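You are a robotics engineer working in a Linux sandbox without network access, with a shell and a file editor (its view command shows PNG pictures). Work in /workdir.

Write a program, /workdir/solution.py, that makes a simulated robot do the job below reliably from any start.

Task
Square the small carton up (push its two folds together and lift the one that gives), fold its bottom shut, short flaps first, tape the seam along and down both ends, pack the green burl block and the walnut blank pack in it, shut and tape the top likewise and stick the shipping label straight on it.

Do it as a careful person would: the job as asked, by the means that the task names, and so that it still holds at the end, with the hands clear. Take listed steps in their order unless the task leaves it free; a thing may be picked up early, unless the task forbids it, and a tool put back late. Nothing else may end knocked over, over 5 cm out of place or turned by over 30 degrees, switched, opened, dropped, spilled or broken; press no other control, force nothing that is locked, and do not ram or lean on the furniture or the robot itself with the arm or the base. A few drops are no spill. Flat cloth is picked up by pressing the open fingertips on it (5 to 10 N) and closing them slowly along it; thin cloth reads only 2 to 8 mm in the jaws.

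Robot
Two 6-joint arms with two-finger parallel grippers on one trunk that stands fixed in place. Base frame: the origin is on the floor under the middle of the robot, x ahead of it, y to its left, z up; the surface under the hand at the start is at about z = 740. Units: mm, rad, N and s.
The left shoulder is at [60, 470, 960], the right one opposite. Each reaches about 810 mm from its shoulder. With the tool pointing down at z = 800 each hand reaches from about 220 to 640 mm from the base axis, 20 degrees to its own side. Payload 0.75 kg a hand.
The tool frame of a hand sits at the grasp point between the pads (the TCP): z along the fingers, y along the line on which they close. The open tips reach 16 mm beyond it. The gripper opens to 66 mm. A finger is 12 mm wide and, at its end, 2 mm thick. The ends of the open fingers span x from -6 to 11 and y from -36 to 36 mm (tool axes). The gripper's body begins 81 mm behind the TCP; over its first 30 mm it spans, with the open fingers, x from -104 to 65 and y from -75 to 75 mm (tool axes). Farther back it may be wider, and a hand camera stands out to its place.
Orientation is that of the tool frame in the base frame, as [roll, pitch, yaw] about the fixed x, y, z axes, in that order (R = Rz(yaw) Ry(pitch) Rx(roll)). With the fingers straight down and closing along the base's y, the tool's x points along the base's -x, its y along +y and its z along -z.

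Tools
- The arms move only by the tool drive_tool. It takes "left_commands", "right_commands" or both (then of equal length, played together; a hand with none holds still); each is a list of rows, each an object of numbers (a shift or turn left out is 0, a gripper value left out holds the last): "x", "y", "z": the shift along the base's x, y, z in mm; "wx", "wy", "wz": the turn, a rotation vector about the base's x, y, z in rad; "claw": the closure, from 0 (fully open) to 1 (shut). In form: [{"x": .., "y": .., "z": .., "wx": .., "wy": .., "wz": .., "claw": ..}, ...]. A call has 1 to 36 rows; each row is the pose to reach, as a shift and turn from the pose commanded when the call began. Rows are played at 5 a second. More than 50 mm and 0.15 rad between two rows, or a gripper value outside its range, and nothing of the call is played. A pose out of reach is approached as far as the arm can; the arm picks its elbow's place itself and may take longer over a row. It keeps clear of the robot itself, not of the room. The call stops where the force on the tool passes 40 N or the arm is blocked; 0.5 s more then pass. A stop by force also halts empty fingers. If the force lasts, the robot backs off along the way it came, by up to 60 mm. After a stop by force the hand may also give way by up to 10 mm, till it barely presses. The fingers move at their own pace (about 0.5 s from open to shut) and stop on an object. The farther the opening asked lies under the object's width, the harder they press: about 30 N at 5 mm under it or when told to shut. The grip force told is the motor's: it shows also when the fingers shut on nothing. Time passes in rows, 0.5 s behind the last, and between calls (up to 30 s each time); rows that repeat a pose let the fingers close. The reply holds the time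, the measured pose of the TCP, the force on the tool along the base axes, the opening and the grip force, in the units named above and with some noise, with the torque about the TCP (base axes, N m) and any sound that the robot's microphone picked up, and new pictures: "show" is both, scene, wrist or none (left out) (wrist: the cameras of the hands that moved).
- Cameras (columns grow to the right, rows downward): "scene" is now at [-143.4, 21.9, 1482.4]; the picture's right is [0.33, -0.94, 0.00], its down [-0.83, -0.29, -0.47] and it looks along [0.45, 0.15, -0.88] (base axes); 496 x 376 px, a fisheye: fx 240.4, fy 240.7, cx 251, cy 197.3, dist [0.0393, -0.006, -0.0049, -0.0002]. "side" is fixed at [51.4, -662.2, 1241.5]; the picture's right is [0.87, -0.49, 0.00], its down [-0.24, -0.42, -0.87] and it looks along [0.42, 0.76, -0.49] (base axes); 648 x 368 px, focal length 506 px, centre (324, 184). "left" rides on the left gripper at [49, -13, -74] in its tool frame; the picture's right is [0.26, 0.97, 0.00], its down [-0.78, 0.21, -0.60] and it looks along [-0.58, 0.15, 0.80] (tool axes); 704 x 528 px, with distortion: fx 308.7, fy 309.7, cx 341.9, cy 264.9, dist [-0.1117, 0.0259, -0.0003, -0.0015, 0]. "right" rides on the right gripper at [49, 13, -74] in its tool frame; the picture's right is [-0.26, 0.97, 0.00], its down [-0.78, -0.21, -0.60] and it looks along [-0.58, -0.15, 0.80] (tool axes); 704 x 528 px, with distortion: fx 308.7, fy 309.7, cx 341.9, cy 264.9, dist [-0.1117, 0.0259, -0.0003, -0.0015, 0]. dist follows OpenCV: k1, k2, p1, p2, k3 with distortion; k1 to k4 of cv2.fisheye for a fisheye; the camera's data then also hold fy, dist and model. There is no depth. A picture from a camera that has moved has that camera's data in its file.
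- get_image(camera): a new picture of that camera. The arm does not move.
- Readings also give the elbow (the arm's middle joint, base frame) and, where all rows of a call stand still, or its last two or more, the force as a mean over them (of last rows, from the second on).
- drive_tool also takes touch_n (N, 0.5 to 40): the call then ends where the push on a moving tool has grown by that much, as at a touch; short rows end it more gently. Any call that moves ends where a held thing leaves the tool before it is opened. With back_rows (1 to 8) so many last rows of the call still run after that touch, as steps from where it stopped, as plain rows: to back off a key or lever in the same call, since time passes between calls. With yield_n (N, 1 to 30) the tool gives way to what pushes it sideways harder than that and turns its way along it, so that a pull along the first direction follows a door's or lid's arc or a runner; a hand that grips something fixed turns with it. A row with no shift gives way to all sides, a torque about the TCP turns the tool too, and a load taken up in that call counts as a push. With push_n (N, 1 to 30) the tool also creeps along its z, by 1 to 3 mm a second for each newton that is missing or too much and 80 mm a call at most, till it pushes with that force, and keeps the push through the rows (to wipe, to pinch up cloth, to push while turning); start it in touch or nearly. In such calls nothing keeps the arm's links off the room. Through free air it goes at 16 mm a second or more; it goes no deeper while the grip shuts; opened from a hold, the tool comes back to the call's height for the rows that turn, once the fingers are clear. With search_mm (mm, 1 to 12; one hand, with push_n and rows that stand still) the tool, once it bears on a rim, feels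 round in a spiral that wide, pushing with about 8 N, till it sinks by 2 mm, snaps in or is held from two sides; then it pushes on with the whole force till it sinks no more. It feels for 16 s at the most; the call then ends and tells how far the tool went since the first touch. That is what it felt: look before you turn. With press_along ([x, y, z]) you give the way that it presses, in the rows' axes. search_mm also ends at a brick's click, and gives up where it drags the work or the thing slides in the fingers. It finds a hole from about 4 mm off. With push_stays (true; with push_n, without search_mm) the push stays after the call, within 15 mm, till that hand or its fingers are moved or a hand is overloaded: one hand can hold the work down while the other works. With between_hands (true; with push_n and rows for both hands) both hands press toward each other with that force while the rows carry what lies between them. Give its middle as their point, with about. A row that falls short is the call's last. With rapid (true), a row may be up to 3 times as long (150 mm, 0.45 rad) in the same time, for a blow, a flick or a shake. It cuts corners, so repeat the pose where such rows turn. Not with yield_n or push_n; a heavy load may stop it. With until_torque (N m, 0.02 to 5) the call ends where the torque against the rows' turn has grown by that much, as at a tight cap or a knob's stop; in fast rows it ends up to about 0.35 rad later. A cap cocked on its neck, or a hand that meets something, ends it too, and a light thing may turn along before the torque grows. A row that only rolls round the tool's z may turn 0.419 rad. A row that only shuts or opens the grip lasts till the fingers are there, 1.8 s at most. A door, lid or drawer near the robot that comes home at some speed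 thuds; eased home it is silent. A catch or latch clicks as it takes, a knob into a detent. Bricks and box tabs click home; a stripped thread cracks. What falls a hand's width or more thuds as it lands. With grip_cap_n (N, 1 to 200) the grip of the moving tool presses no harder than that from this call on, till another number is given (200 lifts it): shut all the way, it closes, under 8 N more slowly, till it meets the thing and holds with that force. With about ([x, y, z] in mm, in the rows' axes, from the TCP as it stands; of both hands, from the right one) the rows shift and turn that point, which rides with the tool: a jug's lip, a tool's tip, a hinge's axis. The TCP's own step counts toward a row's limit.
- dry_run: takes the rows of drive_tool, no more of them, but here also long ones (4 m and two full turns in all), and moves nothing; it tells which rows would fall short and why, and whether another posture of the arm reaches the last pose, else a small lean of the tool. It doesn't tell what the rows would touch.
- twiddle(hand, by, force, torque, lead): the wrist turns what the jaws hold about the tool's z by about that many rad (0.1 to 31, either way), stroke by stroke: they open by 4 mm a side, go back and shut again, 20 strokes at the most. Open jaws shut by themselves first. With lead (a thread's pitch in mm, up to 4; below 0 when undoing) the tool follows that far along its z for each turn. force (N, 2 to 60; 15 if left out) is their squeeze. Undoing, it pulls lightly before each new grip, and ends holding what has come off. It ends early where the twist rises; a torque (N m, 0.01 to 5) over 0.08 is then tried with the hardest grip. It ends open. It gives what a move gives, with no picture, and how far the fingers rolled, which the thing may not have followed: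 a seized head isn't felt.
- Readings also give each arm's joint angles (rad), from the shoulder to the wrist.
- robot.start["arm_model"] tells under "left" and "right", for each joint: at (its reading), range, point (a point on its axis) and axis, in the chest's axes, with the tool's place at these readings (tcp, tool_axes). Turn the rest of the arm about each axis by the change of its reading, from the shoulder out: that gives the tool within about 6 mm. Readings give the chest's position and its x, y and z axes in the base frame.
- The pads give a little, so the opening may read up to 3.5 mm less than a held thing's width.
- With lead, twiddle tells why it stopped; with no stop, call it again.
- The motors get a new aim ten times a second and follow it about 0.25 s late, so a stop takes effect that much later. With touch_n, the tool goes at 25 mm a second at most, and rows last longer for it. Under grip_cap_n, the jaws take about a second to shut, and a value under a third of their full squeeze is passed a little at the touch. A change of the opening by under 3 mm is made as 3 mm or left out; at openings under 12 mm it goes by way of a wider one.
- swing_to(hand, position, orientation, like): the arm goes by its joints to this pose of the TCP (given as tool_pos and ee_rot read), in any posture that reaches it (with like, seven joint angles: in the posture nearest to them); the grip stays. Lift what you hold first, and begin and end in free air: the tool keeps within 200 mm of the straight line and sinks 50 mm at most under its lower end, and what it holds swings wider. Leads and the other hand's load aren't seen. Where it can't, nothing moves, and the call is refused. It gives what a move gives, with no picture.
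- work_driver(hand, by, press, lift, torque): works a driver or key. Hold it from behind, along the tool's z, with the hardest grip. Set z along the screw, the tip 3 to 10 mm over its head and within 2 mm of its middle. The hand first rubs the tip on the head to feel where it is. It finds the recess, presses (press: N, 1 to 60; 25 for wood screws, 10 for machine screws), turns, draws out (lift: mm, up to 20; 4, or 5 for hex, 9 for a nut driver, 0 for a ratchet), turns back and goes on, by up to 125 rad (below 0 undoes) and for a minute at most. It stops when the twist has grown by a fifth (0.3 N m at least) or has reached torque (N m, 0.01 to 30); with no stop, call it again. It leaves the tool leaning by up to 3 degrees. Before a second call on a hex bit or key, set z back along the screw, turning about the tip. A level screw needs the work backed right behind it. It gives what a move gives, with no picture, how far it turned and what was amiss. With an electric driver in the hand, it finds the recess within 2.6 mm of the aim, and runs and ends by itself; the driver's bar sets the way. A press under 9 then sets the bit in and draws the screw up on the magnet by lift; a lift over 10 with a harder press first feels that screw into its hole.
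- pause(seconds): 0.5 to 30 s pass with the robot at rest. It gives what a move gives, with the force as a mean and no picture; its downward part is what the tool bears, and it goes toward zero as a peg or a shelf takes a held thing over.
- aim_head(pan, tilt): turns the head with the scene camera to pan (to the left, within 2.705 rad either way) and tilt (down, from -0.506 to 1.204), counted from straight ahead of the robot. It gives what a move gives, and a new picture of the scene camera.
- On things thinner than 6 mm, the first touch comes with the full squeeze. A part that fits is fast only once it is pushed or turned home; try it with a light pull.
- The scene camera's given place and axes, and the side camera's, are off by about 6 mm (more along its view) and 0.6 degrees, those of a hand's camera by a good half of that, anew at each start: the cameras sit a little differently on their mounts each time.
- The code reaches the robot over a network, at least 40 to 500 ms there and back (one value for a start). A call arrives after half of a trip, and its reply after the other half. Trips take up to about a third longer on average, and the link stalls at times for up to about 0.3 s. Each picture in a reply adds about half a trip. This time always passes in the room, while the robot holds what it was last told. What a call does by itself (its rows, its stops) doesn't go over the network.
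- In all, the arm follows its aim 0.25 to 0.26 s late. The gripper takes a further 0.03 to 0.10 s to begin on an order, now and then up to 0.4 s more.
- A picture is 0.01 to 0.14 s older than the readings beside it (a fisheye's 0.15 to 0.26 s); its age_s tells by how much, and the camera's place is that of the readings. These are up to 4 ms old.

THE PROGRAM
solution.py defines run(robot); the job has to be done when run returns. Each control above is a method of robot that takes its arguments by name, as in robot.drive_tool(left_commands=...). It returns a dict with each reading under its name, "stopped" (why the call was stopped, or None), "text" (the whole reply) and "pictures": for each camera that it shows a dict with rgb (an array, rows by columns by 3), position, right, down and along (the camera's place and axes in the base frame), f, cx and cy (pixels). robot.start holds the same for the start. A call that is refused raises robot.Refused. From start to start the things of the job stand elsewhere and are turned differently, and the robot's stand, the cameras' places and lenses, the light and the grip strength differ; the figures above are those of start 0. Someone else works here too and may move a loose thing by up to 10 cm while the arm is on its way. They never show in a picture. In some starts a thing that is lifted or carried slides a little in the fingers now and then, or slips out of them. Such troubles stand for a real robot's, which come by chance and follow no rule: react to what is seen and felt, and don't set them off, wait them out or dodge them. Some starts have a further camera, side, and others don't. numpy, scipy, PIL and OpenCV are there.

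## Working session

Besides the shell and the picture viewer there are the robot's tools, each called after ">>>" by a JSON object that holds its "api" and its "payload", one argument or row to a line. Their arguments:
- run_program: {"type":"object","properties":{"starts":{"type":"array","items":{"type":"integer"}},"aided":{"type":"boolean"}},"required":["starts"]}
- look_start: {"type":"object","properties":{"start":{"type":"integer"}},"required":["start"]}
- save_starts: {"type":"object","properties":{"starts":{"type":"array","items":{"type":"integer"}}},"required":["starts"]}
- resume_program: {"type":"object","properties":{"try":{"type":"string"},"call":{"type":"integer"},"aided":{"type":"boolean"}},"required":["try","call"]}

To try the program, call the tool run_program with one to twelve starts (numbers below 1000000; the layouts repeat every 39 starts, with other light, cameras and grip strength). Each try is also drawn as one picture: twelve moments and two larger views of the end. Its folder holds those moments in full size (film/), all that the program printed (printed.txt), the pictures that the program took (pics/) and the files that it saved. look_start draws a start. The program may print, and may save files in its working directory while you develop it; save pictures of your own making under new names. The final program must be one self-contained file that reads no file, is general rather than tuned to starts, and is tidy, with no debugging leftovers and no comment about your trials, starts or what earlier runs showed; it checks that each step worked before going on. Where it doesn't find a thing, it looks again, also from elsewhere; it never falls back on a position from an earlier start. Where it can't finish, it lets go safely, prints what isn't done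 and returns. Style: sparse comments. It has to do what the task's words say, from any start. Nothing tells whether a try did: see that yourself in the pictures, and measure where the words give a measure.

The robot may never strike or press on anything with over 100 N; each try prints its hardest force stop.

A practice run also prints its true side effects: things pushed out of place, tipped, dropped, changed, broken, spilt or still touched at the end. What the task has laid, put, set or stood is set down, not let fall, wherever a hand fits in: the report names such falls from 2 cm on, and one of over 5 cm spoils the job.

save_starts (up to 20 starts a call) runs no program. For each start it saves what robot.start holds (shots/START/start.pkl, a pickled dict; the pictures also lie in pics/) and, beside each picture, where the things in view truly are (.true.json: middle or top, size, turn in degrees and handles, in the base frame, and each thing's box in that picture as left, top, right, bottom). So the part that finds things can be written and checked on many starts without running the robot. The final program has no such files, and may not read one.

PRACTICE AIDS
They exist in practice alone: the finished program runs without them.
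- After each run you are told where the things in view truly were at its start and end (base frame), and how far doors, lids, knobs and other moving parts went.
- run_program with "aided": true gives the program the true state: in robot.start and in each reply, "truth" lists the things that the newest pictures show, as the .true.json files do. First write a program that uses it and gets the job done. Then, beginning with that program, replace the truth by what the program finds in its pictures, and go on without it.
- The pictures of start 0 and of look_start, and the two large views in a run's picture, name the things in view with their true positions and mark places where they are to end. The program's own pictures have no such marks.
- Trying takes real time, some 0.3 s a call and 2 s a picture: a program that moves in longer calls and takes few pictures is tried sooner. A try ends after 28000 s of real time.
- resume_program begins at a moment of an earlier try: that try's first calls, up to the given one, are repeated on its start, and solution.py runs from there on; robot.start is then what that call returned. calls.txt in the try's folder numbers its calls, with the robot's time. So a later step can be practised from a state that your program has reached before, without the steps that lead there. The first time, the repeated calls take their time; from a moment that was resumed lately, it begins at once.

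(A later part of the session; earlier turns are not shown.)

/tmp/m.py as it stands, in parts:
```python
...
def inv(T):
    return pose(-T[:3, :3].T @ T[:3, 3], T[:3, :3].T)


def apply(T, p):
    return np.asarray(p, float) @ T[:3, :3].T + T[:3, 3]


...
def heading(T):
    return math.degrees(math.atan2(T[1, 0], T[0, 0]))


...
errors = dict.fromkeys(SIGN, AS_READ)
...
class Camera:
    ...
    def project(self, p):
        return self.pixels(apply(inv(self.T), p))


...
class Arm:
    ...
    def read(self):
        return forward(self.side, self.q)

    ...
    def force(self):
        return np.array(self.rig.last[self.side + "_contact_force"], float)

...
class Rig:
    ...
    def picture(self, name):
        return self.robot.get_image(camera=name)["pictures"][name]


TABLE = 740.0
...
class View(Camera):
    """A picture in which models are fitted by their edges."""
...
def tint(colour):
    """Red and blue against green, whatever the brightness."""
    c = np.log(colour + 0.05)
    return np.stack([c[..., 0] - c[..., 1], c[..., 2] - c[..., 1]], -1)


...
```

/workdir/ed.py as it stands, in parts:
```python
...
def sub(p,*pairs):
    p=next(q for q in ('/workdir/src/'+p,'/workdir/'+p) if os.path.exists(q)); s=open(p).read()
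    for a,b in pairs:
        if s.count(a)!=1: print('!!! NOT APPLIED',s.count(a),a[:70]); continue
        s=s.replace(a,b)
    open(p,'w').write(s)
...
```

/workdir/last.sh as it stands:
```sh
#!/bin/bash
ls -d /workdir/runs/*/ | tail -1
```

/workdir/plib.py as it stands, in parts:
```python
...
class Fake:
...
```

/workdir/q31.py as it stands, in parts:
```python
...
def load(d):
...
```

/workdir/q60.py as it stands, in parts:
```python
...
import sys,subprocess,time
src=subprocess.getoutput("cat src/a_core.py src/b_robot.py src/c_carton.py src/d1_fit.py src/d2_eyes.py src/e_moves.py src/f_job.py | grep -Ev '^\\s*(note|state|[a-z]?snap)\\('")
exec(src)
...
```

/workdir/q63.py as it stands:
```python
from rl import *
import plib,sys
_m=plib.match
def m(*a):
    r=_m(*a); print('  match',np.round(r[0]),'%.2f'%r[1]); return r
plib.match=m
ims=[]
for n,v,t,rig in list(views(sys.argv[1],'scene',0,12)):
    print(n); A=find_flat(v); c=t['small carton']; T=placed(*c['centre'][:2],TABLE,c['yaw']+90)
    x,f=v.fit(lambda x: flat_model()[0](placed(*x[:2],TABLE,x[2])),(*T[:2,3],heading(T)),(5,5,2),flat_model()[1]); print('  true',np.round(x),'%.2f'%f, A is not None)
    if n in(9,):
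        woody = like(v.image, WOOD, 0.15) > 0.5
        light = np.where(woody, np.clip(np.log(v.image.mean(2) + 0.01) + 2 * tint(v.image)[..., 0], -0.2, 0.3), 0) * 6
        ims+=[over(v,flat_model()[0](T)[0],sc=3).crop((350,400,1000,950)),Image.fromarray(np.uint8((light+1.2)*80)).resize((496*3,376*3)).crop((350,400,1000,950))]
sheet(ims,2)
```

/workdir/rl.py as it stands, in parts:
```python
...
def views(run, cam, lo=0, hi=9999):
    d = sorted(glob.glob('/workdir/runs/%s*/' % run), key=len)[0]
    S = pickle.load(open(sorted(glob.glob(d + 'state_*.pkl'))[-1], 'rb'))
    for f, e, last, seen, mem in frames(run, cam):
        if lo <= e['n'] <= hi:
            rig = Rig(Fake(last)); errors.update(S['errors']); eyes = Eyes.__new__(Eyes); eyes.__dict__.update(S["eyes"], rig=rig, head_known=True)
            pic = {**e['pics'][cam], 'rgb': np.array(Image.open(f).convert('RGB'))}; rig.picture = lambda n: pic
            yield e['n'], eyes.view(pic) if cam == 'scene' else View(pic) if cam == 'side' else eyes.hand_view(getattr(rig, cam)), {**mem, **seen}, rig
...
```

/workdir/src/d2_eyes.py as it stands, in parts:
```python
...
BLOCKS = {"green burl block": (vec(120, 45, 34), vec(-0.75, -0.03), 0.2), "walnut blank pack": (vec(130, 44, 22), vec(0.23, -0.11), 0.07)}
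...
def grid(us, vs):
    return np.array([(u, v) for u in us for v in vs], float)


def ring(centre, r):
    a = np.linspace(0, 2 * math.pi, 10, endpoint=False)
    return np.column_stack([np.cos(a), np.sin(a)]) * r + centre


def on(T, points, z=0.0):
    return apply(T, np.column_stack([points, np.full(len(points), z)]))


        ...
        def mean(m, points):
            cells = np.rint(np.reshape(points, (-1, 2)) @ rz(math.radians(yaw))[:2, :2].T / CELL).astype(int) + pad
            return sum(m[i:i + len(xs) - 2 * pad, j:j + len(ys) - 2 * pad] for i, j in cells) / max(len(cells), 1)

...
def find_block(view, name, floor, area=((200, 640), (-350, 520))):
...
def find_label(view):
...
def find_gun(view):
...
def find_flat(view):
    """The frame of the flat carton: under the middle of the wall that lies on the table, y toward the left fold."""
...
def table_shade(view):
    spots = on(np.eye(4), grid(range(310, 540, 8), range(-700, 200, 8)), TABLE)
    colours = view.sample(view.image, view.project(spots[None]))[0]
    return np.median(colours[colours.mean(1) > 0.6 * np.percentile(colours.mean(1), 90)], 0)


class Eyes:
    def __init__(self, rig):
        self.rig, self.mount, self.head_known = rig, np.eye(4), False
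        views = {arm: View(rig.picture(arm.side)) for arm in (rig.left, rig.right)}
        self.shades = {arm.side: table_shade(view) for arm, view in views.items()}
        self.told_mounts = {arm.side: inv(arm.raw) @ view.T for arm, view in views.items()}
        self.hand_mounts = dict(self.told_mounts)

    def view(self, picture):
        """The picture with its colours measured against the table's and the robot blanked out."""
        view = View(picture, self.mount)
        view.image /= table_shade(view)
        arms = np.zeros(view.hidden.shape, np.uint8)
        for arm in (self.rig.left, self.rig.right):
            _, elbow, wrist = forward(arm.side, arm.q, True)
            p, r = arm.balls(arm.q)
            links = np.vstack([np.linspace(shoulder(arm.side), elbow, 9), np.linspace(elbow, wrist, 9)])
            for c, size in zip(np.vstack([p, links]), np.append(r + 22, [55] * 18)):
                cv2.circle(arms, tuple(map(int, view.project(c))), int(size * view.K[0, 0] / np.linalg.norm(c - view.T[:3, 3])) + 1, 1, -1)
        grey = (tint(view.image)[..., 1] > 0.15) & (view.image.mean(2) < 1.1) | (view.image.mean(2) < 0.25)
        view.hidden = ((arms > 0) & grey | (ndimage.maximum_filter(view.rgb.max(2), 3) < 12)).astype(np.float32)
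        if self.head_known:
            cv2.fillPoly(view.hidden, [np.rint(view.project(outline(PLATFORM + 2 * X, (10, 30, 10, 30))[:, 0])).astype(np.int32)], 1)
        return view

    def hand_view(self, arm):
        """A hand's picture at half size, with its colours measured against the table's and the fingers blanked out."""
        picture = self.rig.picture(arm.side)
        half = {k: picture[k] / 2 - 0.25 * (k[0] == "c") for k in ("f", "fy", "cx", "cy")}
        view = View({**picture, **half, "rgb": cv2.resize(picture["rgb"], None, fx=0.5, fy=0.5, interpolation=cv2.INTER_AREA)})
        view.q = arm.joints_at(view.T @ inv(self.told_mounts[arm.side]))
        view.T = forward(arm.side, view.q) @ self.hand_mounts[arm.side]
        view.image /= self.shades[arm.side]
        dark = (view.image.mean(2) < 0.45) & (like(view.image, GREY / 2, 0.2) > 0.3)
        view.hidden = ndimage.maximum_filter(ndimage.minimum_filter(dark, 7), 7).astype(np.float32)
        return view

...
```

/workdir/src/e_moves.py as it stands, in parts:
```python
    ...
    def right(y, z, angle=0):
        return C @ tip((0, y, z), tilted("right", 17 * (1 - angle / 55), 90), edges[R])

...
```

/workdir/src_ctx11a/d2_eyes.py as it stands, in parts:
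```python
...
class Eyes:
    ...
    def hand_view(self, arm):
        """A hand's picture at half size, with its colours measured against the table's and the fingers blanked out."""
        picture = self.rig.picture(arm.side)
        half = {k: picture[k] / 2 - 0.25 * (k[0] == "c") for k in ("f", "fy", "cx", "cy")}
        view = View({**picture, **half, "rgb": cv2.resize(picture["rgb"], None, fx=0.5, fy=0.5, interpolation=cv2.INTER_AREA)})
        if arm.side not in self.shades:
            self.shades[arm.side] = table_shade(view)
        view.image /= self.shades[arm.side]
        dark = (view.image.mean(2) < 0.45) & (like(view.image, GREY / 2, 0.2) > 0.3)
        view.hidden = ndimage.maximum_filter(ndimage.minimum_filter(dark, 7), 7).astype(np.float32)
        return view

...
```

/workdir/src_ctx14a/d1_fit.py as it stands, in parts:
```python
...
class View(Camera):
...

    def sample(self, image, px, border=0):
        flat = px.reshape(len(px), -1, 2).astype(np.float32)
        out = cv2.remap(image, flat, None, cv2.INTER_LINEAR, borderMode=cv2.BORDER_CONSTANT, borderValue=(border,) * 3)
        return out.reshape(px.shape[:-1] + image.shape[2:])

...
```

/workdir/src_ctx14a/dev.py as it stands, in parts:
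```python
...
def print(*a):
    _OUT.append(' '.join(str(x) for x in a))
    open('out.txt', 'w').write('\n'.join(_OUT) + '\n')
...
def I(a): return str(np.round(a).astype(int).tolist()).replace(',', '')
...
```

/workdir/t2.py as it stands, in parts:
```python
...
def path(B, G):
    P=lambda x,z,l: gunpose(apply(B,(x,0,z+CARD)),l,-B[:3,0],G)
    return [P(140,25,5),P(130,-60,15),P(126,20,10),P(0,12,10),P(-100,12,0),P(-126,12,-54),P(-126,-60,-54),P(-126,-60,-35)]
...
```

```bash
cd /workdir && cat > /tmp/e5.py <<'EOF'
import sys; sys.path.insert(0,'/workdir')
from ed import *
sub('d1_fit.py', ('''    def sample(self, image''','''    def balance(self, shade):
        """Measure the colours against the table's. Red that has burnt out is judged by green and blue."""
        self.image /= shade
        red, green, blue = self.image.transpose(2, 0, 1)
        red[:] = np.maximum(red, (self.rgb[..., 0] > 246) * green * np.sqrt(green / (blue + 1e-3)))

    def sample(self, image'''))
sub('d2_eyes.py', ("view.image /= table_shade(view)","view.balance(table_shade(view))"), ("view.image /= self.shades[arm.side]","view.balance(self.shades[arm.side])"),
 ('''"""The picture with its colours measured against the table's and the robot blanked out."""''','''"""The head's picture with the robot blanked out."""'''),
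 ('''"""A hand's picture at half size, with its colours measured against the table's and the fingers blanked out."""''','''"""A hand's picture at half size, with the fingers blanked out."""'''),
 ('''    return np.median(colours[colours.mean(1) > 0.6 * np.percentile(colours.mean(1), 90)], 0)
''','''    colours = colours[colours.mean(1) > 0.6 * np.percentile(colours.mean(1), 90)]
    unburnt = colours[colours[:, 0] <= max(1.54, np.percentile(colours[:, 0], 10))]
    return np.median(unburnt / unburnt[:, 1:2], 0) * np.median(colours[:, 1])
'''))
EOF
python3 /tmp/e5.py; python3 q63.py 089_start7; ls q7.py q8.py; sed -n 1,40p q7.py
```

```text
6
  match [ 404. -124.  -25.] 0.65
  true [ 400. -123.  -25.] 0.85 True
7
  match [ 408. -124.  -25.] 0.73
  true [ 403. -123.  -25.] 0.86 True
8
  match [ 404. -124.  -25.] 0.72
  true [ 403. -122.  -25.] 0.86 True
9
  match [ 408. -124.  -25.] 0.72
  true [ 403. -122.  -25.] 0.86 True
10
  match [ 408. -124.  -25.] 0.72
  true [ 403. -122.  -25.] 0.85 True
11
  match [ 408. -124.  -25.] 0.73
  true [ 403. -122.  -25.] 0.85 True
q7.py
q8.py
from plib import *
E={};ims=[]
for s in range(39):
    eyes,pic,T=shot(s); tilt=math.asin(-pic['along'][2])
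    cal=tilt>0.9 and eyes.calibrate(pic)
    t0=time.time(); v=eyes.view(pic); out='%d %s edge %d'%(s,'cal' if cal else '   ',find_table_edge(v))
    def err(n,A,dy=0,mod=180):
        if n not in T: return ' | ?' if A is None else ' | (%s)'%A[:2,3]
        if A is None: return ' | %s NONE'%n[:5]
        e=np.r_[A[:2,3]-T[n]['centre'][:2],(heading(A)-T[n]['yaw']-dy+mod/2)%mod-mod/2]
        if cal: E.setdefault(n,[]).append(e)
        return ' | %s'%e
    for n in BLOCKS: out+=err(n,find_block(v,n,TABLE))
    out+=err('shipping label',find_label(v),90)+err('small carton',find_flat(v),90)
    G=find_gun(v); out+=' gun '+('%s %.0f'%(G[:2,3].round(),heading(G)) if G is not None else 'NONE')
    if G is not None and len(ims)<6 and cal: e,_,so=gun_edges(G); ims.append(draw(v,e,G[:3,3]+20*Z,40,6,so))
    print(out,'%.1fs'%(time.time()-t0))
for n,e in E.items(): print(n,np.median(e,0),np.std(e,0))
stack(ims,'v/a.png',3)
```

>>> {"api": "save_starts", "payload": {
  "starts": [100,101,102,103,104,105,106,107,108,109,110,111,112,113,114,115,116,117,118,119]
}}

```text
shots/100: start.pkl, pics/000_scene.true.json, pics/000_right.true.json, pics/000_left.true.json, pics/000_side.true.json
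shots/101: start.pkl, pics/000_scene.true.json, pics/000_right.true.json, pics/000_left.true.json, pics/000_side.true.json
shots/102: start.pkl, pics/000_scene.true.json, pics/000_right.true.json, pics/000_left.true.json, pics/000_side.true.json
shots/103: start.pkl, pics/000_scene.true.json, pics/000_right.true.json, pics/000_left.true.json, pics/000_side.true.json
shots/104: start.pkl, pics/000_scene.true.json, pics/000_right.true.json, pics/000_left.true.json, pics/000_side.true.json
shots/105: start.pkl, pics/000_scene.true.json, pics/000_right.true.json, pics/000_left.true.json, pics/000_side.true.json
shots/106: start.pkl, pics/000_scene.true.json, pics/000_right.true.json, pics/000_left.true.json, pics/000_side.true.json
shots/107: start.pkl, pics/000_scene.true.json, pics/000_right.true.json, pics/000_left.true.json, pics/000_side.true.json
shots/108: start.pkl, pics/000_scene.true.json, pics/000_right.true.json, pics/000_left.true.json, pics/000_side.true.json
shots/109: start.pkl, pics/000_scene.true.json, pics/000_right.true.json, pics/000_left.true.json, pics/000_side.true.json
shots/110: start.pkl, pics/000_scene.true.json, pics/000_right.true.json, pics/000_left.true.json, pics/000_side.true.json
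shots/111: start.pkl, pics/000_scene.true.json, pics/000_right.true.json, pics/000_left.true.json, pics/000_side.true.json
shots/112: start.pkl, pics/000_scene.true.json, pics/000_right.true.json, pics/000_left.true.json, pics/000_side.true.json
shots/113: start.pkl, pics/000_scene.true.json, pics/000_right.true.json, pics/000_left.true.json, pics/000_side.true.json
shots/114: start.pkl, pics/000_scene.true.json, pics/000_right.true.json, pics/000_left.true.json, pics/000_side.true.json
shots/115: start.pkl, pics/000_scene.true.json, pics/000_right.true.json, pics/000_left.true.json, pics/000_side.true.json
shots/116: start.pkl, pics/000_scene.true.json, pics/000_right.true.json, pics/000_left.true.json, pics/000_side.true.json
shots/117: start.pkl, pics/000_scene.true.json, pics/000_right.true.json, pics/000_left.true.json, pics/000_side.true.json
shots/118: start.pkl, pics/000_scene.true.json, pics/000_right.true.json, pics/000_left.true.json, pics/000_side.true.json
shots/119: start.pkl, pics/000_scene.true.json, pics/000_right.true.json, pics/000_left.true.json, pics/000_side.true.json
```

>>> {"api": "save_starts", "payload": {
  "starts": [120,121,122,123,124,125,126,127,128,129,130,131,132,133,134,135,136,137,138,139]
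}}

```text
shots/120: start.pkl, pics/000_scene.true.json, pics/000_right.true.json, pics/000_left.true.json, pics/000_side.true.json
shots/121: start.pkl, pics/000_scene.true.json, pics/000_right.true.json, pics/000_left.true.json, pics/000_side.true.json
shots/122: start.pkl, pics/000_scene.true.json, pics/000_right.true.json, pics/000_left.true.json, pics/000_side.true.json
shots/123: start.pkl, pics/000_scene.true.json, pics/000_right.true.json, pics/000_left.true.json, pics/000_side.true.json
shots/124: start.pkl, pics/000_scene.true.json, pics/000_right.true.json, pics/000_left.true.json, pics/000_side.true.json
shots/125: start.pkl, pics/000_scene.true.json, pics/000_right.true.json, pics/000_left.true.json, pics/000_side.true.json
shots/126: start.pkl, pics/000_scene.true.json, pics/000_right.true.json, pics/000_left.true.json, pics/000_side.true.json
shots/127: start.pkl, pics/000_scene.true.json, pics/000_right.true.json, pics/000_left.true.json, pics/000_side.true.json
shots/128: start.pkl, pics/000_scene.true.json, pics/000_right.true.json, pics/000_left.true.json, pics/000_side.true.json
shots/129: start.pkl, pics/000_scene.true.json, pics/000_right.true.json, pics/000_left.true.json, pics/000_side.true.json
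shots/130: start.pkl, pics/000_scene.true.json, pics/000_right.true.json, pics/000_left.true.json, pics/000_side.true.json
shots/131: start.pkl, pics/000_scene.true.json, pics/000_right.true.json, pics/000_left.true.json, pics/000_side.true.json
shots/132: start.pkl, pics/000_scene.true.json, pics/000_right.true.json, pics/000_left.true.json, pics/000_side.true.json
shots/133: start.pkl, pics/000_scene.true.json, pics/000_right.true.json, pics/000_left.true.json, pics/000_side.true.json
shots/134: start.pkl, pics/000_scene.true.json, pics/000_right.true.json, pics/000_left.true.json, pics/000_side.true.json
shots/135: start.pkl, pics/000_scene.true.json, pics/000_right.true.json, pics/000_left.true.json, pics/000_side.true.json
shots/136: start.pkl, pics/000_scene.true.json, pics/000_right.true.json, pics/000_left.true.json, pics/000_side.true.json
shots/137: start.pkl, pics/000_scene.true.json, pics/000_right.true.json, pics/000_left.true.json, pics/000_side.true.json
shots/138: start.pkl, pics/000_scene.true.json, pics/000_right.true.json, pics/000_left.true.json, pics/000_side.true.json
shots/139: start.pkl, pics/000_scene.true.json, pics/000_right.true.json, pics/000_left.true.json, pics/000_side.true.json
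```

```bash
cd /workdir && cat > q65.py <<'EOF'
# all finders on saved starts
from plib import *
import os,sys
S=sorted(map(int,os.listdir('shots')))[int(sys.argv[1])::2]
for s in S:
    st=pickle.load(open(f'shots/{s}/start.pkl','rb')); rig=Rig(Fake(st)); rig.picture=lambda n:st['pictures'][n]; eyes=Eyes(rig); pic=st['pictures']['scene']
    T={t['name']:t for t in json.load(open(f'shots/{s}/pics/000_scene.true.json'))['things']}
    v=eyes.view(pic); out=''
    def err(n,A,dy=0,mod=180):
        if n not in T: return ''
        c=np.array(T[n]['centre']); hid=v.sample(v.hidden,v.project(c+on(np.eye(4),ring((0,0),40)))[None],1).mean()
        if A is None: return ' %s NONE(hid %.1f)'%(n[:5],hid)
        e=np.r_[A[:2,3]-c[:2],(heading(A)-T[n]['yaw']-dy+mod/2)%mod-mod/2]
        return ' %s %s(hid %.1f)'%(n[:5],e.round(),hid) if np.abs(e[:2]).max()>35 or abs(e[2])>5 else ''
    for n in BLOCKS: out+=err(n,find_block(v,n,TABLE))
    out+=err('shipping label',find_label(v),90)+err('small carton',find_flat(v),90)
    if find_gun(v) is None: out+=' gun NONE'
    r=[int(table_shade(View(st['pictures'][c]))[0]*160) for c in ('scene','left','right')]
    if out or max(r)>215 or min(r)<115: print(s,r,out)
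EOF
(python3 q65.py 0 > /tmp/a.txt 2>&1 & python3 q65.py 1 > /tmp/b.txt 2>&1; wait); cat /tmp/a.txt /tmp/b.txt | sort -n
```

```text
       ~~~~~~~~^^^
       ~~~~~~~~^^^
    if find_gun(v) is None: out+=' gun NONE'
    if find_gun(v) is None: out+=' gun NONE'
  File "/workdir/q65.py", line 17, in <module>
  File "/workdir/q65.py", line 17, in <module>
  File "<string>", line 214, in find_gun
  File "<string>", line 214, in find_gun
NameError: name 'I' is not defined
NameError: name 'I' is not defined
Traceback (most recent call last):
Traceback (most recent call last):
```

```bash
cd /workdir && echo "def I(a): return str(np.round(a).astype(int).tolist()).replace(',', '')" >> plib.py; (python3 q65.py 0 > /tmp/a.txt 2>&1 & python3 q65.py 1 > /tmp/b.txt 2>&1; wait); cat /tmp/a.txt /tmp/b.txt | sort -n
```

```text
                                                                                                                       ~~~~^^^^^
                                  ~~~^^^^^^^^^
                       out=out,
                       quantiles=q,
                       weights=wgt)
                    func=_quantile_ureduce_func,
                    method=method)
                    overwrite_input=overwrite_input,
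        a, q, axis, out, overwrite_input, method, keepdims, weights)
    ...<2 lines>...
    ...<5 lines>...
    r = func(a, **kwargs)
    result = _quantile(arr,
    return _quantile_unchecked(
    return _ureduce(a,
    slices_having_nans = np.isnan(arr[-1, ...])
    st=pickle.load(open(f'shots/{s}/start.pkl','rb')); rig=Rig(Fake(st)); rig.picture=lambda n:st['pictures'][n]; eyes=Eyes(rig); pic=st['pictures']['scene']
  File "/workdir/q65.py", line 6, in <module>
  File "<string>", line 291, in table_shade
  File "<string>", line 299, in __init__
IndexError: index -1 is out of bounds for axis 0 with size 0
Traceback (most recent call last):
2 [175, 175, 217]  shipp NONE(hid 0.6)
4 [175, 186, 155]  shipp NONE(hid 0.4)
7 [246, 191, 190] 
9 [151, 200, 161]  shipp NONE(hid 0.8)
13 [171, 166, 220] 
14 [133, 158, 157]  shipp NONE(hid 0.2)
16 [172, 206, 209]  shipp NONE(hid 0.8)
17 [154, 164, 169]  shipp NONE(hid 0.2)
19 [132, 169, 160]  shipp NONE(hid 0.3)
25 [125, 135, 146]  shipp NONE(hid 0.6)
27 [172, 221, 201]  shipp NONE(hid 0.6)
30 [120, 150, 179]  shipp NONE(hid 0.5)
33 [137, 162, 159]  shipp NONE(hid 0.5)
34 [125, 153, 150]  shipp NONE(hid 0.5)
103 [121, 144, 150]  shipp NONE(hid 0.6)
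104 [177, 193, 181]  shipp NONE(hid 0.5)
106 [147, 149, 145]  shipp NONE(hid 0.6)
110 [193, 201, 218] 
112 [174, 187, 144]  shipp NONE(hid 0.6)
114 [150, 173, 166]  shipp NONE(hid 0.5)
115 [161, 162, 169]  shipp NONE(hid 0.3)
118 [178, 222, 213] 
119 [150, 185, 162]  shipp NONE(hid 0.6)
121 [149, 160, 176]  shipp NONE(hid 0.5)
125 [139, 161, 175]  shipp NONE(hid 0.2)
127 [137, 181, 160]  shipp [-0.  1. -6.](hid 0.4)
```

```bash
cd /workdir && cat > q66.py <<'EOF'
from rl import *
import os
spots = on(np.eye(4), grid(range(310, 540, 8), range(-700, 200, 8)), TABLE)
o=[]
for s in sorted(map(int,os.listdir('shots'))):
    st=pickle.load(open(f'shots/{s}/start.pkl','rb'))
    for c in ('left','right'):
        v=View(st['pictures'][c]); f=(v.sample(v.image,v.project(spots[None]))[0].mean(1)>0).mean()
        o.append((f,s,c,st[c+'_tool_pos']))
for x in sorted(o)[:4]: print(x)
for c in ('left','right'): P=np.array([x[3] for x in o if x[2]==c]); print(c,P.min(0),P.max(0))
for d in sorted(glob.glob('runs/08[89]*'))[::2]:
    run=d.split('/')[1]; out=run
    for c in ('left','right'):
        sh=np.array([table_shade(v) for n,v,t,rig in list(views(run,c,3,34))])
        out+=' | %s %s'%(I(sh.mean(1)*100),I(tint(sh[0])*100))
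    print(out)
EOF
python3 q66.py
```

```text
(np.float64(0.0), 122, 'left', [288.8, 750.1, 968.9])
(np.float64(0.09185230393652731), 131, 'left', [472.5, 354.3, 1008.6])
(np.float64(0.17638083613060726), 37, 'left', [443.8, 273.6, 999.1])
(np.float64(0.17851693622215442), 137, 'left', [400.4, 315.2, 980.3])
left [265.   10.5 947.7] [ 472.5  750.1 1076.6]
right [ 262.9 -438.7  946.4] [ 433.8  -34.6 1075.7]
088_start12 | [102 101 108 104 102] [2 1] | [97 101 106 106 101] [-1 0]
088_start20 | [92 104 96 92 102] [3 -1] | [93 96 97 102 104] [1 -2]
088_start23 | [107 99 95 107 105] [-1 1] | [131 116 119 133 141] [0 3]
088_start29 | [113 106 109 109 111] [0 2] | [102 100 105 111 102] [-1 0]
088_start35 | [110 103 112 117 112] [1 0] | [108 124 126 119 114] [1 0]
089_start11 | [117 113 110 111 105] [3 -1] | [114 110 116 113 117] [0 0]
089_start18 | [102 106 96 101 108] [4 -1] | [113 103 104 99 114] [-1 -1]
089_start25 | [112 119 109 115 110] [2 1] | [107 111 110 95 109] [1 -1]
089_start5 | [107 104 101 109 102] [1 0] | [109 98 100 101 110] [1 0]
```

```bash
cd /workdir && cat > /tmp/e6.py <<'EOF'
import sys; sys.path.insert(0,'/workdir')
from ed import *
sub('d2_eyes.py', ('''        self.rig, self.mount, self.head_known = rig, np.eye(4), False
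        views = {arm: View(rig.picture(arm.side)) for arm in (rig.left, rig.right)}
        self.shades = {arm.side: table_shade(view) for arm, view in views.items()}
        self.told_mounts = {arm.side: inv(arm.raw) @ view.T for arm, view in views.items()}
''','''        self.rig, self.mount, self.head_known, self.shades = rig, np.eye(4), False, {}
        self.told_mounts = {arm.side: inv(arm.raw) @ Camera(rig.picture(arm.side)).T for arm in (rig.left, rig.right)}
'''),
("        view.balance(self.shades[arm.side])","        if arm.side not in self.shades:\n            self.shades[arm.side] = 0.94 * table_shade(view)\n        view.balance(self.shades[arm.side])"))
EOF
python3 /tmp/e6.py; python3 - <<'EOF'
import pickle,json,os,numpy as np
os.chdir('/workdir')
for s in (122,5):
    st=pickle.load(open(f'shots/{s}/start.pkl','rb')); print({k:v for k,v in st.items() if 'pos' in k or 'rot' in k or 'angles' in k})
    print([(t['name'],t['centre'],t['yaw']) for t in json.load(open(f'shots/{s}/pics/000_scene.true.json'))['things']][:5])
# do layouts repeat exactly?
D=[]
for s in range(100,140):
    a,b=({t['name']:t for t in json.load(open(f'shots/{k}/pics/000_scene.true.json'))['things']} for k in (s,s%39))
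    D.append(max(np.abs(np.array(a[n]['centre'])-b[n]['centre']).max() for n in ('small carton','green burl block','walnut blank pack','shipping label') if n in a and n in b))
print(np.array(D,int))
from PIL import Image
ims=[Image.open(f'shots/122/pics/000_{c}.png') for c in ('scene','side')]
M=Image.new('RGB',(1144,376)); M.paste(ims[0],(0,0)); M.paste(ims[1],(496,0)); M.save('v/m.png')
EOF
```

```text
{'left_tool_pos': [288.8, 750.1, 968.9], 'left_ee_rot': [-3.122, -0.016, -3.138], 'left_joint angles': [-0.887, 0.068, 0.0, 1.796, 0.0, 1.304, -0.883], 'right_tool_pos': [335.5, -106.4, 1005.1], 'right_ee_rot': [-3.122, -0.014, -3.136], 'right_joint angles': [0.922, 0.36, 0.0, 1.262, 0.002, 1.545, 0.915], 'chest position': [0.0, 0.0, 960.0]}Traceback (most recent call last):
  File "<stdin>", line 5, in <module>
KeyError: 'centre'
```

View /workdir/v/m.png

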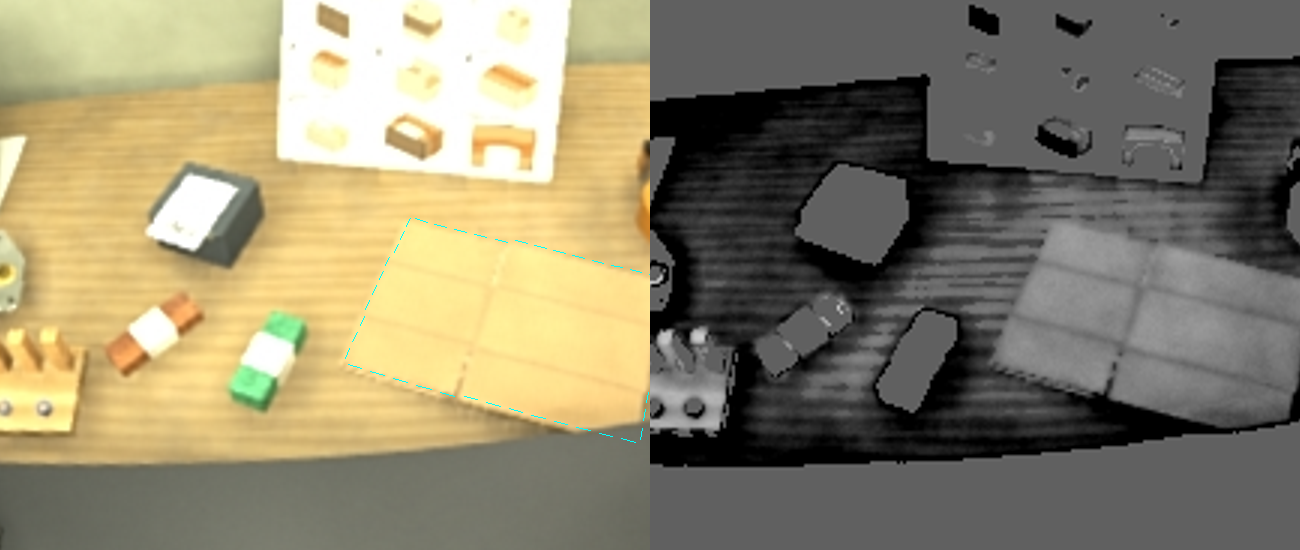

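```bash
cd /workdir && python3 - <<'EOF'
import pickle,json,os,numpy as np
D=[]
for s in range(100,140):
    a,b=({t['name']:t for t in json.load(open(f'shots/{k}/pics/000_scene.true.json'))['things'] if 'centre' in t} for k in (s,s%39))
    D.append(max(np.abs(np.array(a[n]['centre'])-b[n]['centre']).max() for n in ('small carton','green burl block','walnut blank pack','shipping label') if n in a and n in b))
    if s==122: print([(n,t['centre'],t['yaw']) for n,t in a.items()][:4])
print(np.array(D,int))
EOF
(python3 q65.py 0 > /tmp/a.txt 2>&1 & python3 q65.py 1 > /tmp/b.txt 2>&1; wait); cat /tmp/a.txt /tmp/b.txt | sort -n | grep -v 'shipp NONE(hid 0.[2-9])$'
```

```text
                                  ~~~^^^^^^^^^
                       out=out,
                       quantiles=q,
                       weights=wgt)
                    func=_quantile_ureduce_func,
                    method=method)
                    overwrite_input=overwrite_input,
           ~~~~~~~~~~~^^^^^^^^^^^^^^^^^^^^^^^^^
        a, q, axis, out, overwrite_input, method, keepdims, weights)
    ...<2 lines>...
    ...<5 lines>...
    r = func(a, **kwargs)
    r=[int(table_shade(View(st['pictures'][c]))[0]*160) for c in ('scene','left','right')]
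    result = _quantile(arr,
    return _quantile_unchecked(
    return _ureduce(a,
    slices_having_nans = np.isnan(arr[-1, ...])
  File "/workdir/q65.py", line 18, in <module>
  File "<string>", line 291, in table_shade
IndexError: index -1 is out of bounds for axis 0 with size 0
Traceback (most recent call last):
7 [246, 191, 190] 
13 [171, 166, 220] 
110 [193, 201, 218] 
118 [178, 222, 213] 
127 [137, 181, 160]  shipp [-0.  1. -6.](hid 0.4)Traceback (most recent call last):
  File "<stdin>", line 6, in <module>
KeyError: 'yaw'
```

```bash
cd /workdir && sed -i "s/for c in ('scene','left','right')\]/for c in ('scene',)]/" q65.py && python3 - <<'EOF'
import pickle,json,os,numpy as np
D=[]
for s in range(100,140):
    a,b=({t['name']:t for t in json.load(open(f'shots/{k}/pics/000_scene.true.json'))['things'] if 'centre' in t} for k in (s,s%39))
    D.append(max(np.abs(np.array(a[n]['centre'])-b[n]['centre']).max() for n in ('small carton','green burl block','walnut blank pack','shipping label') if n in a and n in b))
    if s==122: print([(n,t['centre']) for n,t in a.items()][:4])
print(np.array(D,int))
EOF
(python3 q65.py 0 > /tmp/a.txt 2>&1 & python3 q65.py 1 > /tmp/b.txt 2>&1; wait); cat /tmp/a.txt /tmp/b.txt | sort -n | grep -v 'shipp NONE(hid 0.[2-9])$' | head -20
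```

```text
[('green burl block', [532.0, 128.0, 757.0]), ('walnut blank pack', [500.0, 262.0, 751.0]), ('shipping label', [605.0, 240.0, 815.0]), ('wide steel washer', [381.0, 543.0, 767.0])]
[0 0 0 0 0 0 0 0 0 1 0 0 0 0 0 0 0 0 0 0 0 0 0 0 0 0 0 0 0 0 0 0 0 1 0 0 0
 0 0 0]
7 [246] 
127 [137]  shipp [-0.  1. -6.](hid 0.4)
136 [132]  shipp NONE(hid 0.1)
```

```bash
cd /workdir && sed -n '/== 2/,/== 3/p' runs/089_start5/out.txt | grep -v slack | cut -c1-150 | head -30; for s in 2 11 16 18 25 30; do echo "# $s"; sed -n '/== 4/,/== 5/p' runs/089_start$s/out.txt | grep ' see ' | tail -1 | cut -c1-130;  sed -n '/== 5/,$p' runs/089_start$s/out.txt | grep ' see ' | head -2 | cut -c1-130; done
```

```text
== 2 square the carton up: call 47 t=94
[48 t94] see lying [499 -33 0 2 0 0 0 0 0] 1.00 true ?
[56 t117] see lying [380 -207 1 2 0 2 -1 -2 0] 0.82 true lying [379 -208 1 2 0 0 0 0 0]
[57 t117] see lying [381 -207 1 2 0 0 0 0 0] 1.00 true lying [379 -208 1 2 0 0 0 0 0]
[65 t140] arc | L e[-43 -21 0] F[0 -3 2] g14 | R e[-5 22 0] F[1 -1 -1] g14 lying [358 -223 12 2 0 0 0 0 0]
[71 t152] see lying [360 -222 11 3 0 0 -1 -1 0] 0.80 true lying [358 -223 12 2 0 0 0 0 0]
[72 t152] see lying [360 -221 12 2 0 0 0 0 0] 1.00 true lying [358 -223 12 2 0 0 0 0 0]
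[80 t173] see lying [371 -218 3 2 0 2 -1 -2 0] 0.80 true lying [370 -218 3 2 0 0 0 0 0]
[81 t173] see lying [372 -217 3 2 0 0 0 0 0] 1.00 true lying [370 -218 3 2 0 0 0 0 0]
[92 t200] arc | L e[-37 -16 0] F[-1 0 3] g14 | R e[-1 23 1] F[0 -1 -1] g14 lying [360 -225 9 2 0 0 0 0 0]
[98 t212] see lying [362 -224 9 3 0 1 -1 -1 0] 0.80 true lying [360 -225 9 2 0 0 0 0 0]
[99 t212] see lying [363 -224 9 2 0 0 0 0 0] 1.00 true lying [360 -225 9 2 0 0 0 0 0]
[107 t234] see lying [373 -217 3 2 0 2 -2 -2 0] 0.81 true lying [371 -217 3 2 0 0 0 0 0]
[108 t234] see lying [374 -216 3 2 0 0 0 0 0] 1.00 true lying [371 -217 3 2 0 0 0 0 0]
[119 t260] arc | L e[-39 -20 0] F[0 -3 4] g14 | R e[-4 22 -1] F[0 0 -2] g14 lying [363 -226 8 2 0 0 0 0 0]
[125 t272] see lying [365 -226 8 2 0 1 -1 -1 0] 0.80 true lying [363 -226 8 2 0 0 0 0 0]
[126 t272] see lying [365 -225 8 2 0 0 0 0 0] 1.00 true lying [363 -226 8 2 0 0 0 0 0]
[134 t293] see lying [373 -216 3 2 0 1 -1 -2 0] 0.80 true lying [372 -217 3 2 0 0 0 0 0]
[135 t293] see lying [374 -216 3 2 0 0 0 0 0] 1.00 true lying [372 -217 3 2 0 0 0 0 0]
[146 t320] arc | L e[-10 4 0] F[0 9 6] g14 | R e[1 9 6] F[1 -8 6] g14 lying [371 -197 3 53 0 0 0 0 0]
[152 t331] see lying [373 -194 4 18 0 0 -1 -1 0] 0.86 true lying [371 -195 4 17 0 0 0 0 0]
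[157 t350] raised | L e[-8 -2 0] F[0 2 4] g40 | R e[-4 7 -1] F[-2 -4 1] g41 lying [369 -184 3 99 0 0 0 0 0]
[162 t355] pinned | L e[-7 -2 0] F[-2 9 7] g40 | R e[-4 3 3] F[-3 -6 23] g42 lying [369 -186 2 101 0 0 0 0 0]
[163 t359] alone | L e[0 0 10] F[2 -1 0] g40 | R e[-5 9 1] F[-1 2 20] g43 lying [369 -186 2 103 0 0 0 0 0]
  [164] STOPPED stopped in row 6 (right hand): the held thing left the tool; the comma
[170 t372] over 137 | L e[0 0 11] F[1 -1 0] g40 | R e[3 3 9] F[-4 -7 20] g41 lying [376 -176 2 135 0 0 0 0 0]
[175 t384] see lying [375 -184 2 86 0 0 0 -1 0] 0.83 true lying [373 -189 2 87 0 0 0 0 0]
== 3 stand it on end: call 175 t=384
# 2
[127 t286] see flaps [345 -123 -30 88 0 90 90 88 90] 0.70 true flaps [350 -118 -27 91 -1 90 90 90 90]
# 11
[138 t337] see flaps [349 -119 -31 87 0 90 90 90 90] 0.73 true flaps [352 -114 -27 91 -1 90 90 90 90]
# 16
[125 t300] see flaps [347 -122 -31 87 0 90 90 89 90] 0.68 true flaps [351 -114 -25 92 -1 90 90 90 90]
[312 t674] see flaps [342 -113 -30 91 0 52 88 50 88] 0.80 true flaps [343 -113 -30 92 -1 53 88 53 88]
[313 t674] see flaps [342 -113 -30 91 0 52 88 51 88] 0.80 true flaps [343 -113 -30 92 -1 53 88 53 88]
# 18
[129 t318] see flaps [347 -119 -30 88 0 90 90 89 90] 0.72 true flaps [349 -117 -27 91 -1 90 90 90 90]
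# 25
[143 t316] see flaps [346 -132 -32 87 0 90 90 88 90] 0.72 true flaps [351 -125 -27 90 -1 90 90 90 90]
[326 t666] see flaps [337 -125 -33 87 0 51 88 51 89] 0.82 true flaps [338 -125 -33 88 -1 53 89 53 89]
[327 t666] see flaps [337 -125 -33 87 0 51 88 51 89] 0.83 true flaps [338 -125 -33 88 -1 53 89 53 89]
# 30
[142 t315] see flaps [353 -121 -27 93 0 92 90 89 90] 0.68 true flaps [353 -121 -27 91 -1 90 90 90 90]
[295 t621] see flaps [354 -123 -27 90 0 92 90 90 90] 0.70 true flaps [353 -123 -26 91 -1 90 92 90 94]
[348 t727] see flaps [355 -121 -26 90 1 91 90 89 90] 0.72 true flaps [354 -123 -26 92 -1 90 91 90 91]
```

```bash
cd /workdir && for d in runs/08[89]*; do echo -n "${d#runs/}: "; grep '\] arc' $d/out.txt | sed -E 's/.*L e(\[[^]]*\]).*lying \[([-0-9]+ [-0-9]+ [-0-9]+ [0-9]+).*/\1 (\2)/' | tr '\n' ' '; echo; done; cat lt.py | head -30; python3 lt.py 58 65 089_start5 | cut -c1-220; grep calibrated runs/089_start5/out.txt
```

```text
088_start12: [0 2 0] (361 -140 -2 53) 
088_start14: [-4 2 0] (362 -211 1 54) 
088_start20: [-1 3 0] (356 -181 0 54) 
088_start22: [-7 2 0] (342 -199 0 54) 
088_start23: [-7 2 0] (360 -202 3 53) 
088_start27: [-6 3 0] (356 -202 -2 53) 
088_start29: [-5 2 0] (362 -220 0 54) 
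088_start32: [0 3 0] (363 -160 -1 54) 
088_start35: [-3 2 1] (347 -221 -1 54) 
088_start9: [-7 3 0] (381 -202 0 54) 
089_start11: [-7 1 0] (361 -184 1 54) 
089_start16: [-8 3 0] (370 -201 -1 53) 
089_start18: [-6 2 0] (360 -191 -1 53) 
089_start2: [-8 2 0] (363 -211 2 54) 
089_start25: [-5 2 0] (363 -165 0 54) 
089_start30: [-3 2 0] (357 -215 3 54) 
089_start5: [-43 -21 0] (358 -223 12 2) [-37 -16 0] (360 -225 9 2) [-39 -20 0] (363 -226 8 2) [-10 4 0] (371 -197 3 53) 
089_start7: 
import pickle,sys,subprocess,numpy as np
d=subprocess.getoutput('./last.sh') if len(sys.argv)<4 else subprocess.getoutput('ls -d runs/%s*'%sys.argv[3])
names=sys.argv[4:] or ['small carton','small carton left wall']
f=lambda a:str(np.round(a).astype(int).tolist()).replace(',','')
for e in pickle.load(open(d+'/log.pkl','rb')):
    r=e['reply']
    if int(sys.argv[1])<=e['n']<=int(sys.argv[2]) and e['name']!='get_image':
        T={t['name']:t for t in r.get('truth',[])}
        s=' '.join('%s %s'%(f(T[n]['centre']),T[n].get('now') if T[n].get('now') is not None else 'y%s t%s'%(T[n].get('yaw'),T[n].get('tilt'))) for n in names if n in T)
        print(e['n'],e['name'][:3],'L',f(r['left_tool_pos']),f(r['left_contact_force']),'R',f(r['right_tool_pos']),f(r['right_contact_force']),'g%d'%r['right_finger_gap'],s,(r.get('stopped') or '')[11:30])
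58 dri L [372 -69 816] [-2 4 1] R [380 -493 825] [1 -1 2] g13 [379 -208 742] y-89.0 t0 [378 -172 748] 2.0 
59 dri L [372 -70 758] [-2 2 0] R [382 -493 770] [0 0 0] g13 [379 -208 742] y-89.0 t0 [378 -172 748] 2.0 
60 dri L [372 -70 756] [-1 1 5] R [382 -493 768] [0 -2 0] g13 [379 -208 742] y-89.0 t0 [378 -172 748] 2.0 row 1 (left hand): 
61 dri L [372 -70 756] [-2 2 3] R [381 -493 760] [0 1 4] g13 [379 -208 742] y-89.0 t0 [378 -172 748] 2.0 row 1 (right hand):
62 dri L [370 -68 756] [3 -3 6] R [383 -494 760] [0 0 1] g13 [379 -208 742] y-89.0 t0 [378 -172 748] 2.0 
63 dri L [370 -68 756] [2 -3 8] R [383 -489 766] [1 -1 -2] g13 [379 -208 742] y-89.0 t0 [378 -172 748] 2.0 
64 dri L [370 -68 756] [2 -2 8] R [383 -457 770] [1 -2 0] g13 [379 -196 742] y-90.0 t0 [379 -161 749] 2.0 
65 dri L [334 -88 755] [0 -3 2] R [372 -379 880] [1 -1 -1] g13 [358 -223 742] y-78.0 t0 [350 -188 748] 2.0 
  calibrated left [-0.4  0.3 -0.1 -0.2 -1.2 -3. ] [-5.3 -3.2  2.7] [0.3 0.9 3.8] [34 42 41 47 44] [44 52 47 58 56]
  calibrated right [ 0.7 -0.3  0.1 -1.5 -1.2  2.8] [ 2.7  0.2 -1.3] [-0.4  0.1  4. ] [52 64 47 29 52] [63 65 57 29 62]
```

```bash
cd /workdir && cat > q67.py <<'EOF'
from rl import *
import re,sys
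for d in sorted(sum((glob.glob('runs/%s*/'%a) for a in sys.argv[1:]),[])):
    txt=open(d+'out.txt').read(); L={e['n']:e for e in pickle.load(open(d+'log.pkl','rb'))}
    S = pickle.load(open(sorted(glob.glob(d + 'state_*.pkl'))[-1], 'rb'))
    for m in re.finditer(r'\[(\d+) t\d+\] arc.*lying \[\S+ \S+ \S+ (\d+)',txt):
        n=int(m[1]); k=n
        while 'touch_n' not in L[k]['args']: k-=1
        zs=[];ys=[]
        for j in range(k,n):
            rig=Rig(Fake(L[j]['reply'])); errors.update(S['errors']); p=apply(rig.right.read,(-3.5,0,16)); zs.append('%.1f(%.0f)'%(p[2]-TABLE,rig.right.force[2]))
        c=[next((t['centre'][1] for t in L[j]['reply']['truth'] if t['name']=='small carton'),0) for j in (k,n-1)]
        print(d[5:-1],m[2],*zs,'tip-fold %.1f moved %d'%(p[1]-(c[1]-260),c[1]-c[0]))
EOF
python3 q67.py 088 089
```

```text
088_start12 53 4.0(6) 4.3(-1) 11.5(-2) 11.8(1) 10.3(1) 8.7(0) 6.2(1) tip-fold 1.1 moved 12
088_start14 54 6.3(6) 7.0(0) 13.8(-2) 13.4(-1) 13.4(1) 11.8(1) 10.6(-1) tip-fold -2.5 moved 14
088_start20 54 4.2(6) 4.5(-0) 11.1(-1) 11.2(0) 9.8(1) 9.4(-2) tip-fold 0.6 moved 12
088_start22 54 2.5(1) 2.4(2) 10.1(-2) 8.1(1) 7.2(0) 7.0(-1) tip-fold -0.3 moved 10
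088_start23 53 3.3(5) 3.4(5) 10.2(-3) 10.4(0) 8.1(1) 6.9(-1) tip-fold 1.0 moved 14
088_start27 53 5.4(6) 5.4(7) 12.6(-1) 12.9(1) 10.7(1) 8.6(-1) tip-fold -1.4 moved 12
088_start29 54 3.0(7) 3.1(5) 11.1(-3) 10.3(1) 8.1(1) 5.8(-1) tip-fold 1.7 moved 11
088_start32 54 4.8(4) 4.8(6) 10.9(-1) 11.8(0) 10.1(1) 9.5(-1) tip-fold -0.7 moved 16
088_start35 54 4.6(5) 4.7(2) 12.1(-1) 11.7(1) 10.5(1) 9.4(1) 8.0(-1) tip-fold -221.2 moved 0
088_start9 54 4.6(4) 4.7(1) 11.4(-0) 11.2(-0) 10.8(2) 10.3(1) 7.9(-1) tip-fold -0.1 moved 13
089_start11 54 2.7(7) 2.9(-0) 10.2(-2) 10.0(2) 7.6(1) 6.8(-1) tip-fold 0.4 moved 11
089_start16 53 5.6(7) 6.3(1) 14.3(-1) 13.3(0) 11.5(1) 9.4(-1) tip-fold -2.0 moved 15
089_start18 53 2.3(5) 2.3(5) 10.0(-0) 9.8(1) 7.9(1) 6.0(1) 4.3(-1) tip-fold 0.9 moved 14
089_start2 54 3.5(7) 3.8(1) 10.9(-2) 10.5(-1) 9.4(1) 8.5(0) 8.2(-3) tip-fold 1.1 moved 13
089_start25 54 3.4(6) 3.6(5) 9.8(-2) 9.9(-1) 9.5(0) 8.4(0) 6.5(-2) tip-fold 1.0 moved 14
089_start30 54 3.4(6) 3.5(1) 9.9(-2) 9.9(-0) 9.3(0) 9.0(2) 8.0(-1) tip-fold 0.1 moved 13
089_start5 2 3.8(4) 4.6(1) 9.8(-2) 13.9(-0) tip-fold 6.0 moved 12
089_start5 2 3.8(4) 6.1(2) 13.1(-1) 12.2(1) 11.9(1) 11.4(2) 9.2(-2) tip-fold 1.7 moved 14
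089_start5 2 3.9(6) 4.9(0) 12.2(-1) 12.1(-1) 11.8(1) 11.4(-0) 9.0(-2) tip-fold 1.3 moved 12
089_start5 53 3.9(6) 4.1(3) 11.1(-3) 11.3(0) 9.7(2) 8.5(2) 7.2(-2) tip-fold 0.9 moved 18
```

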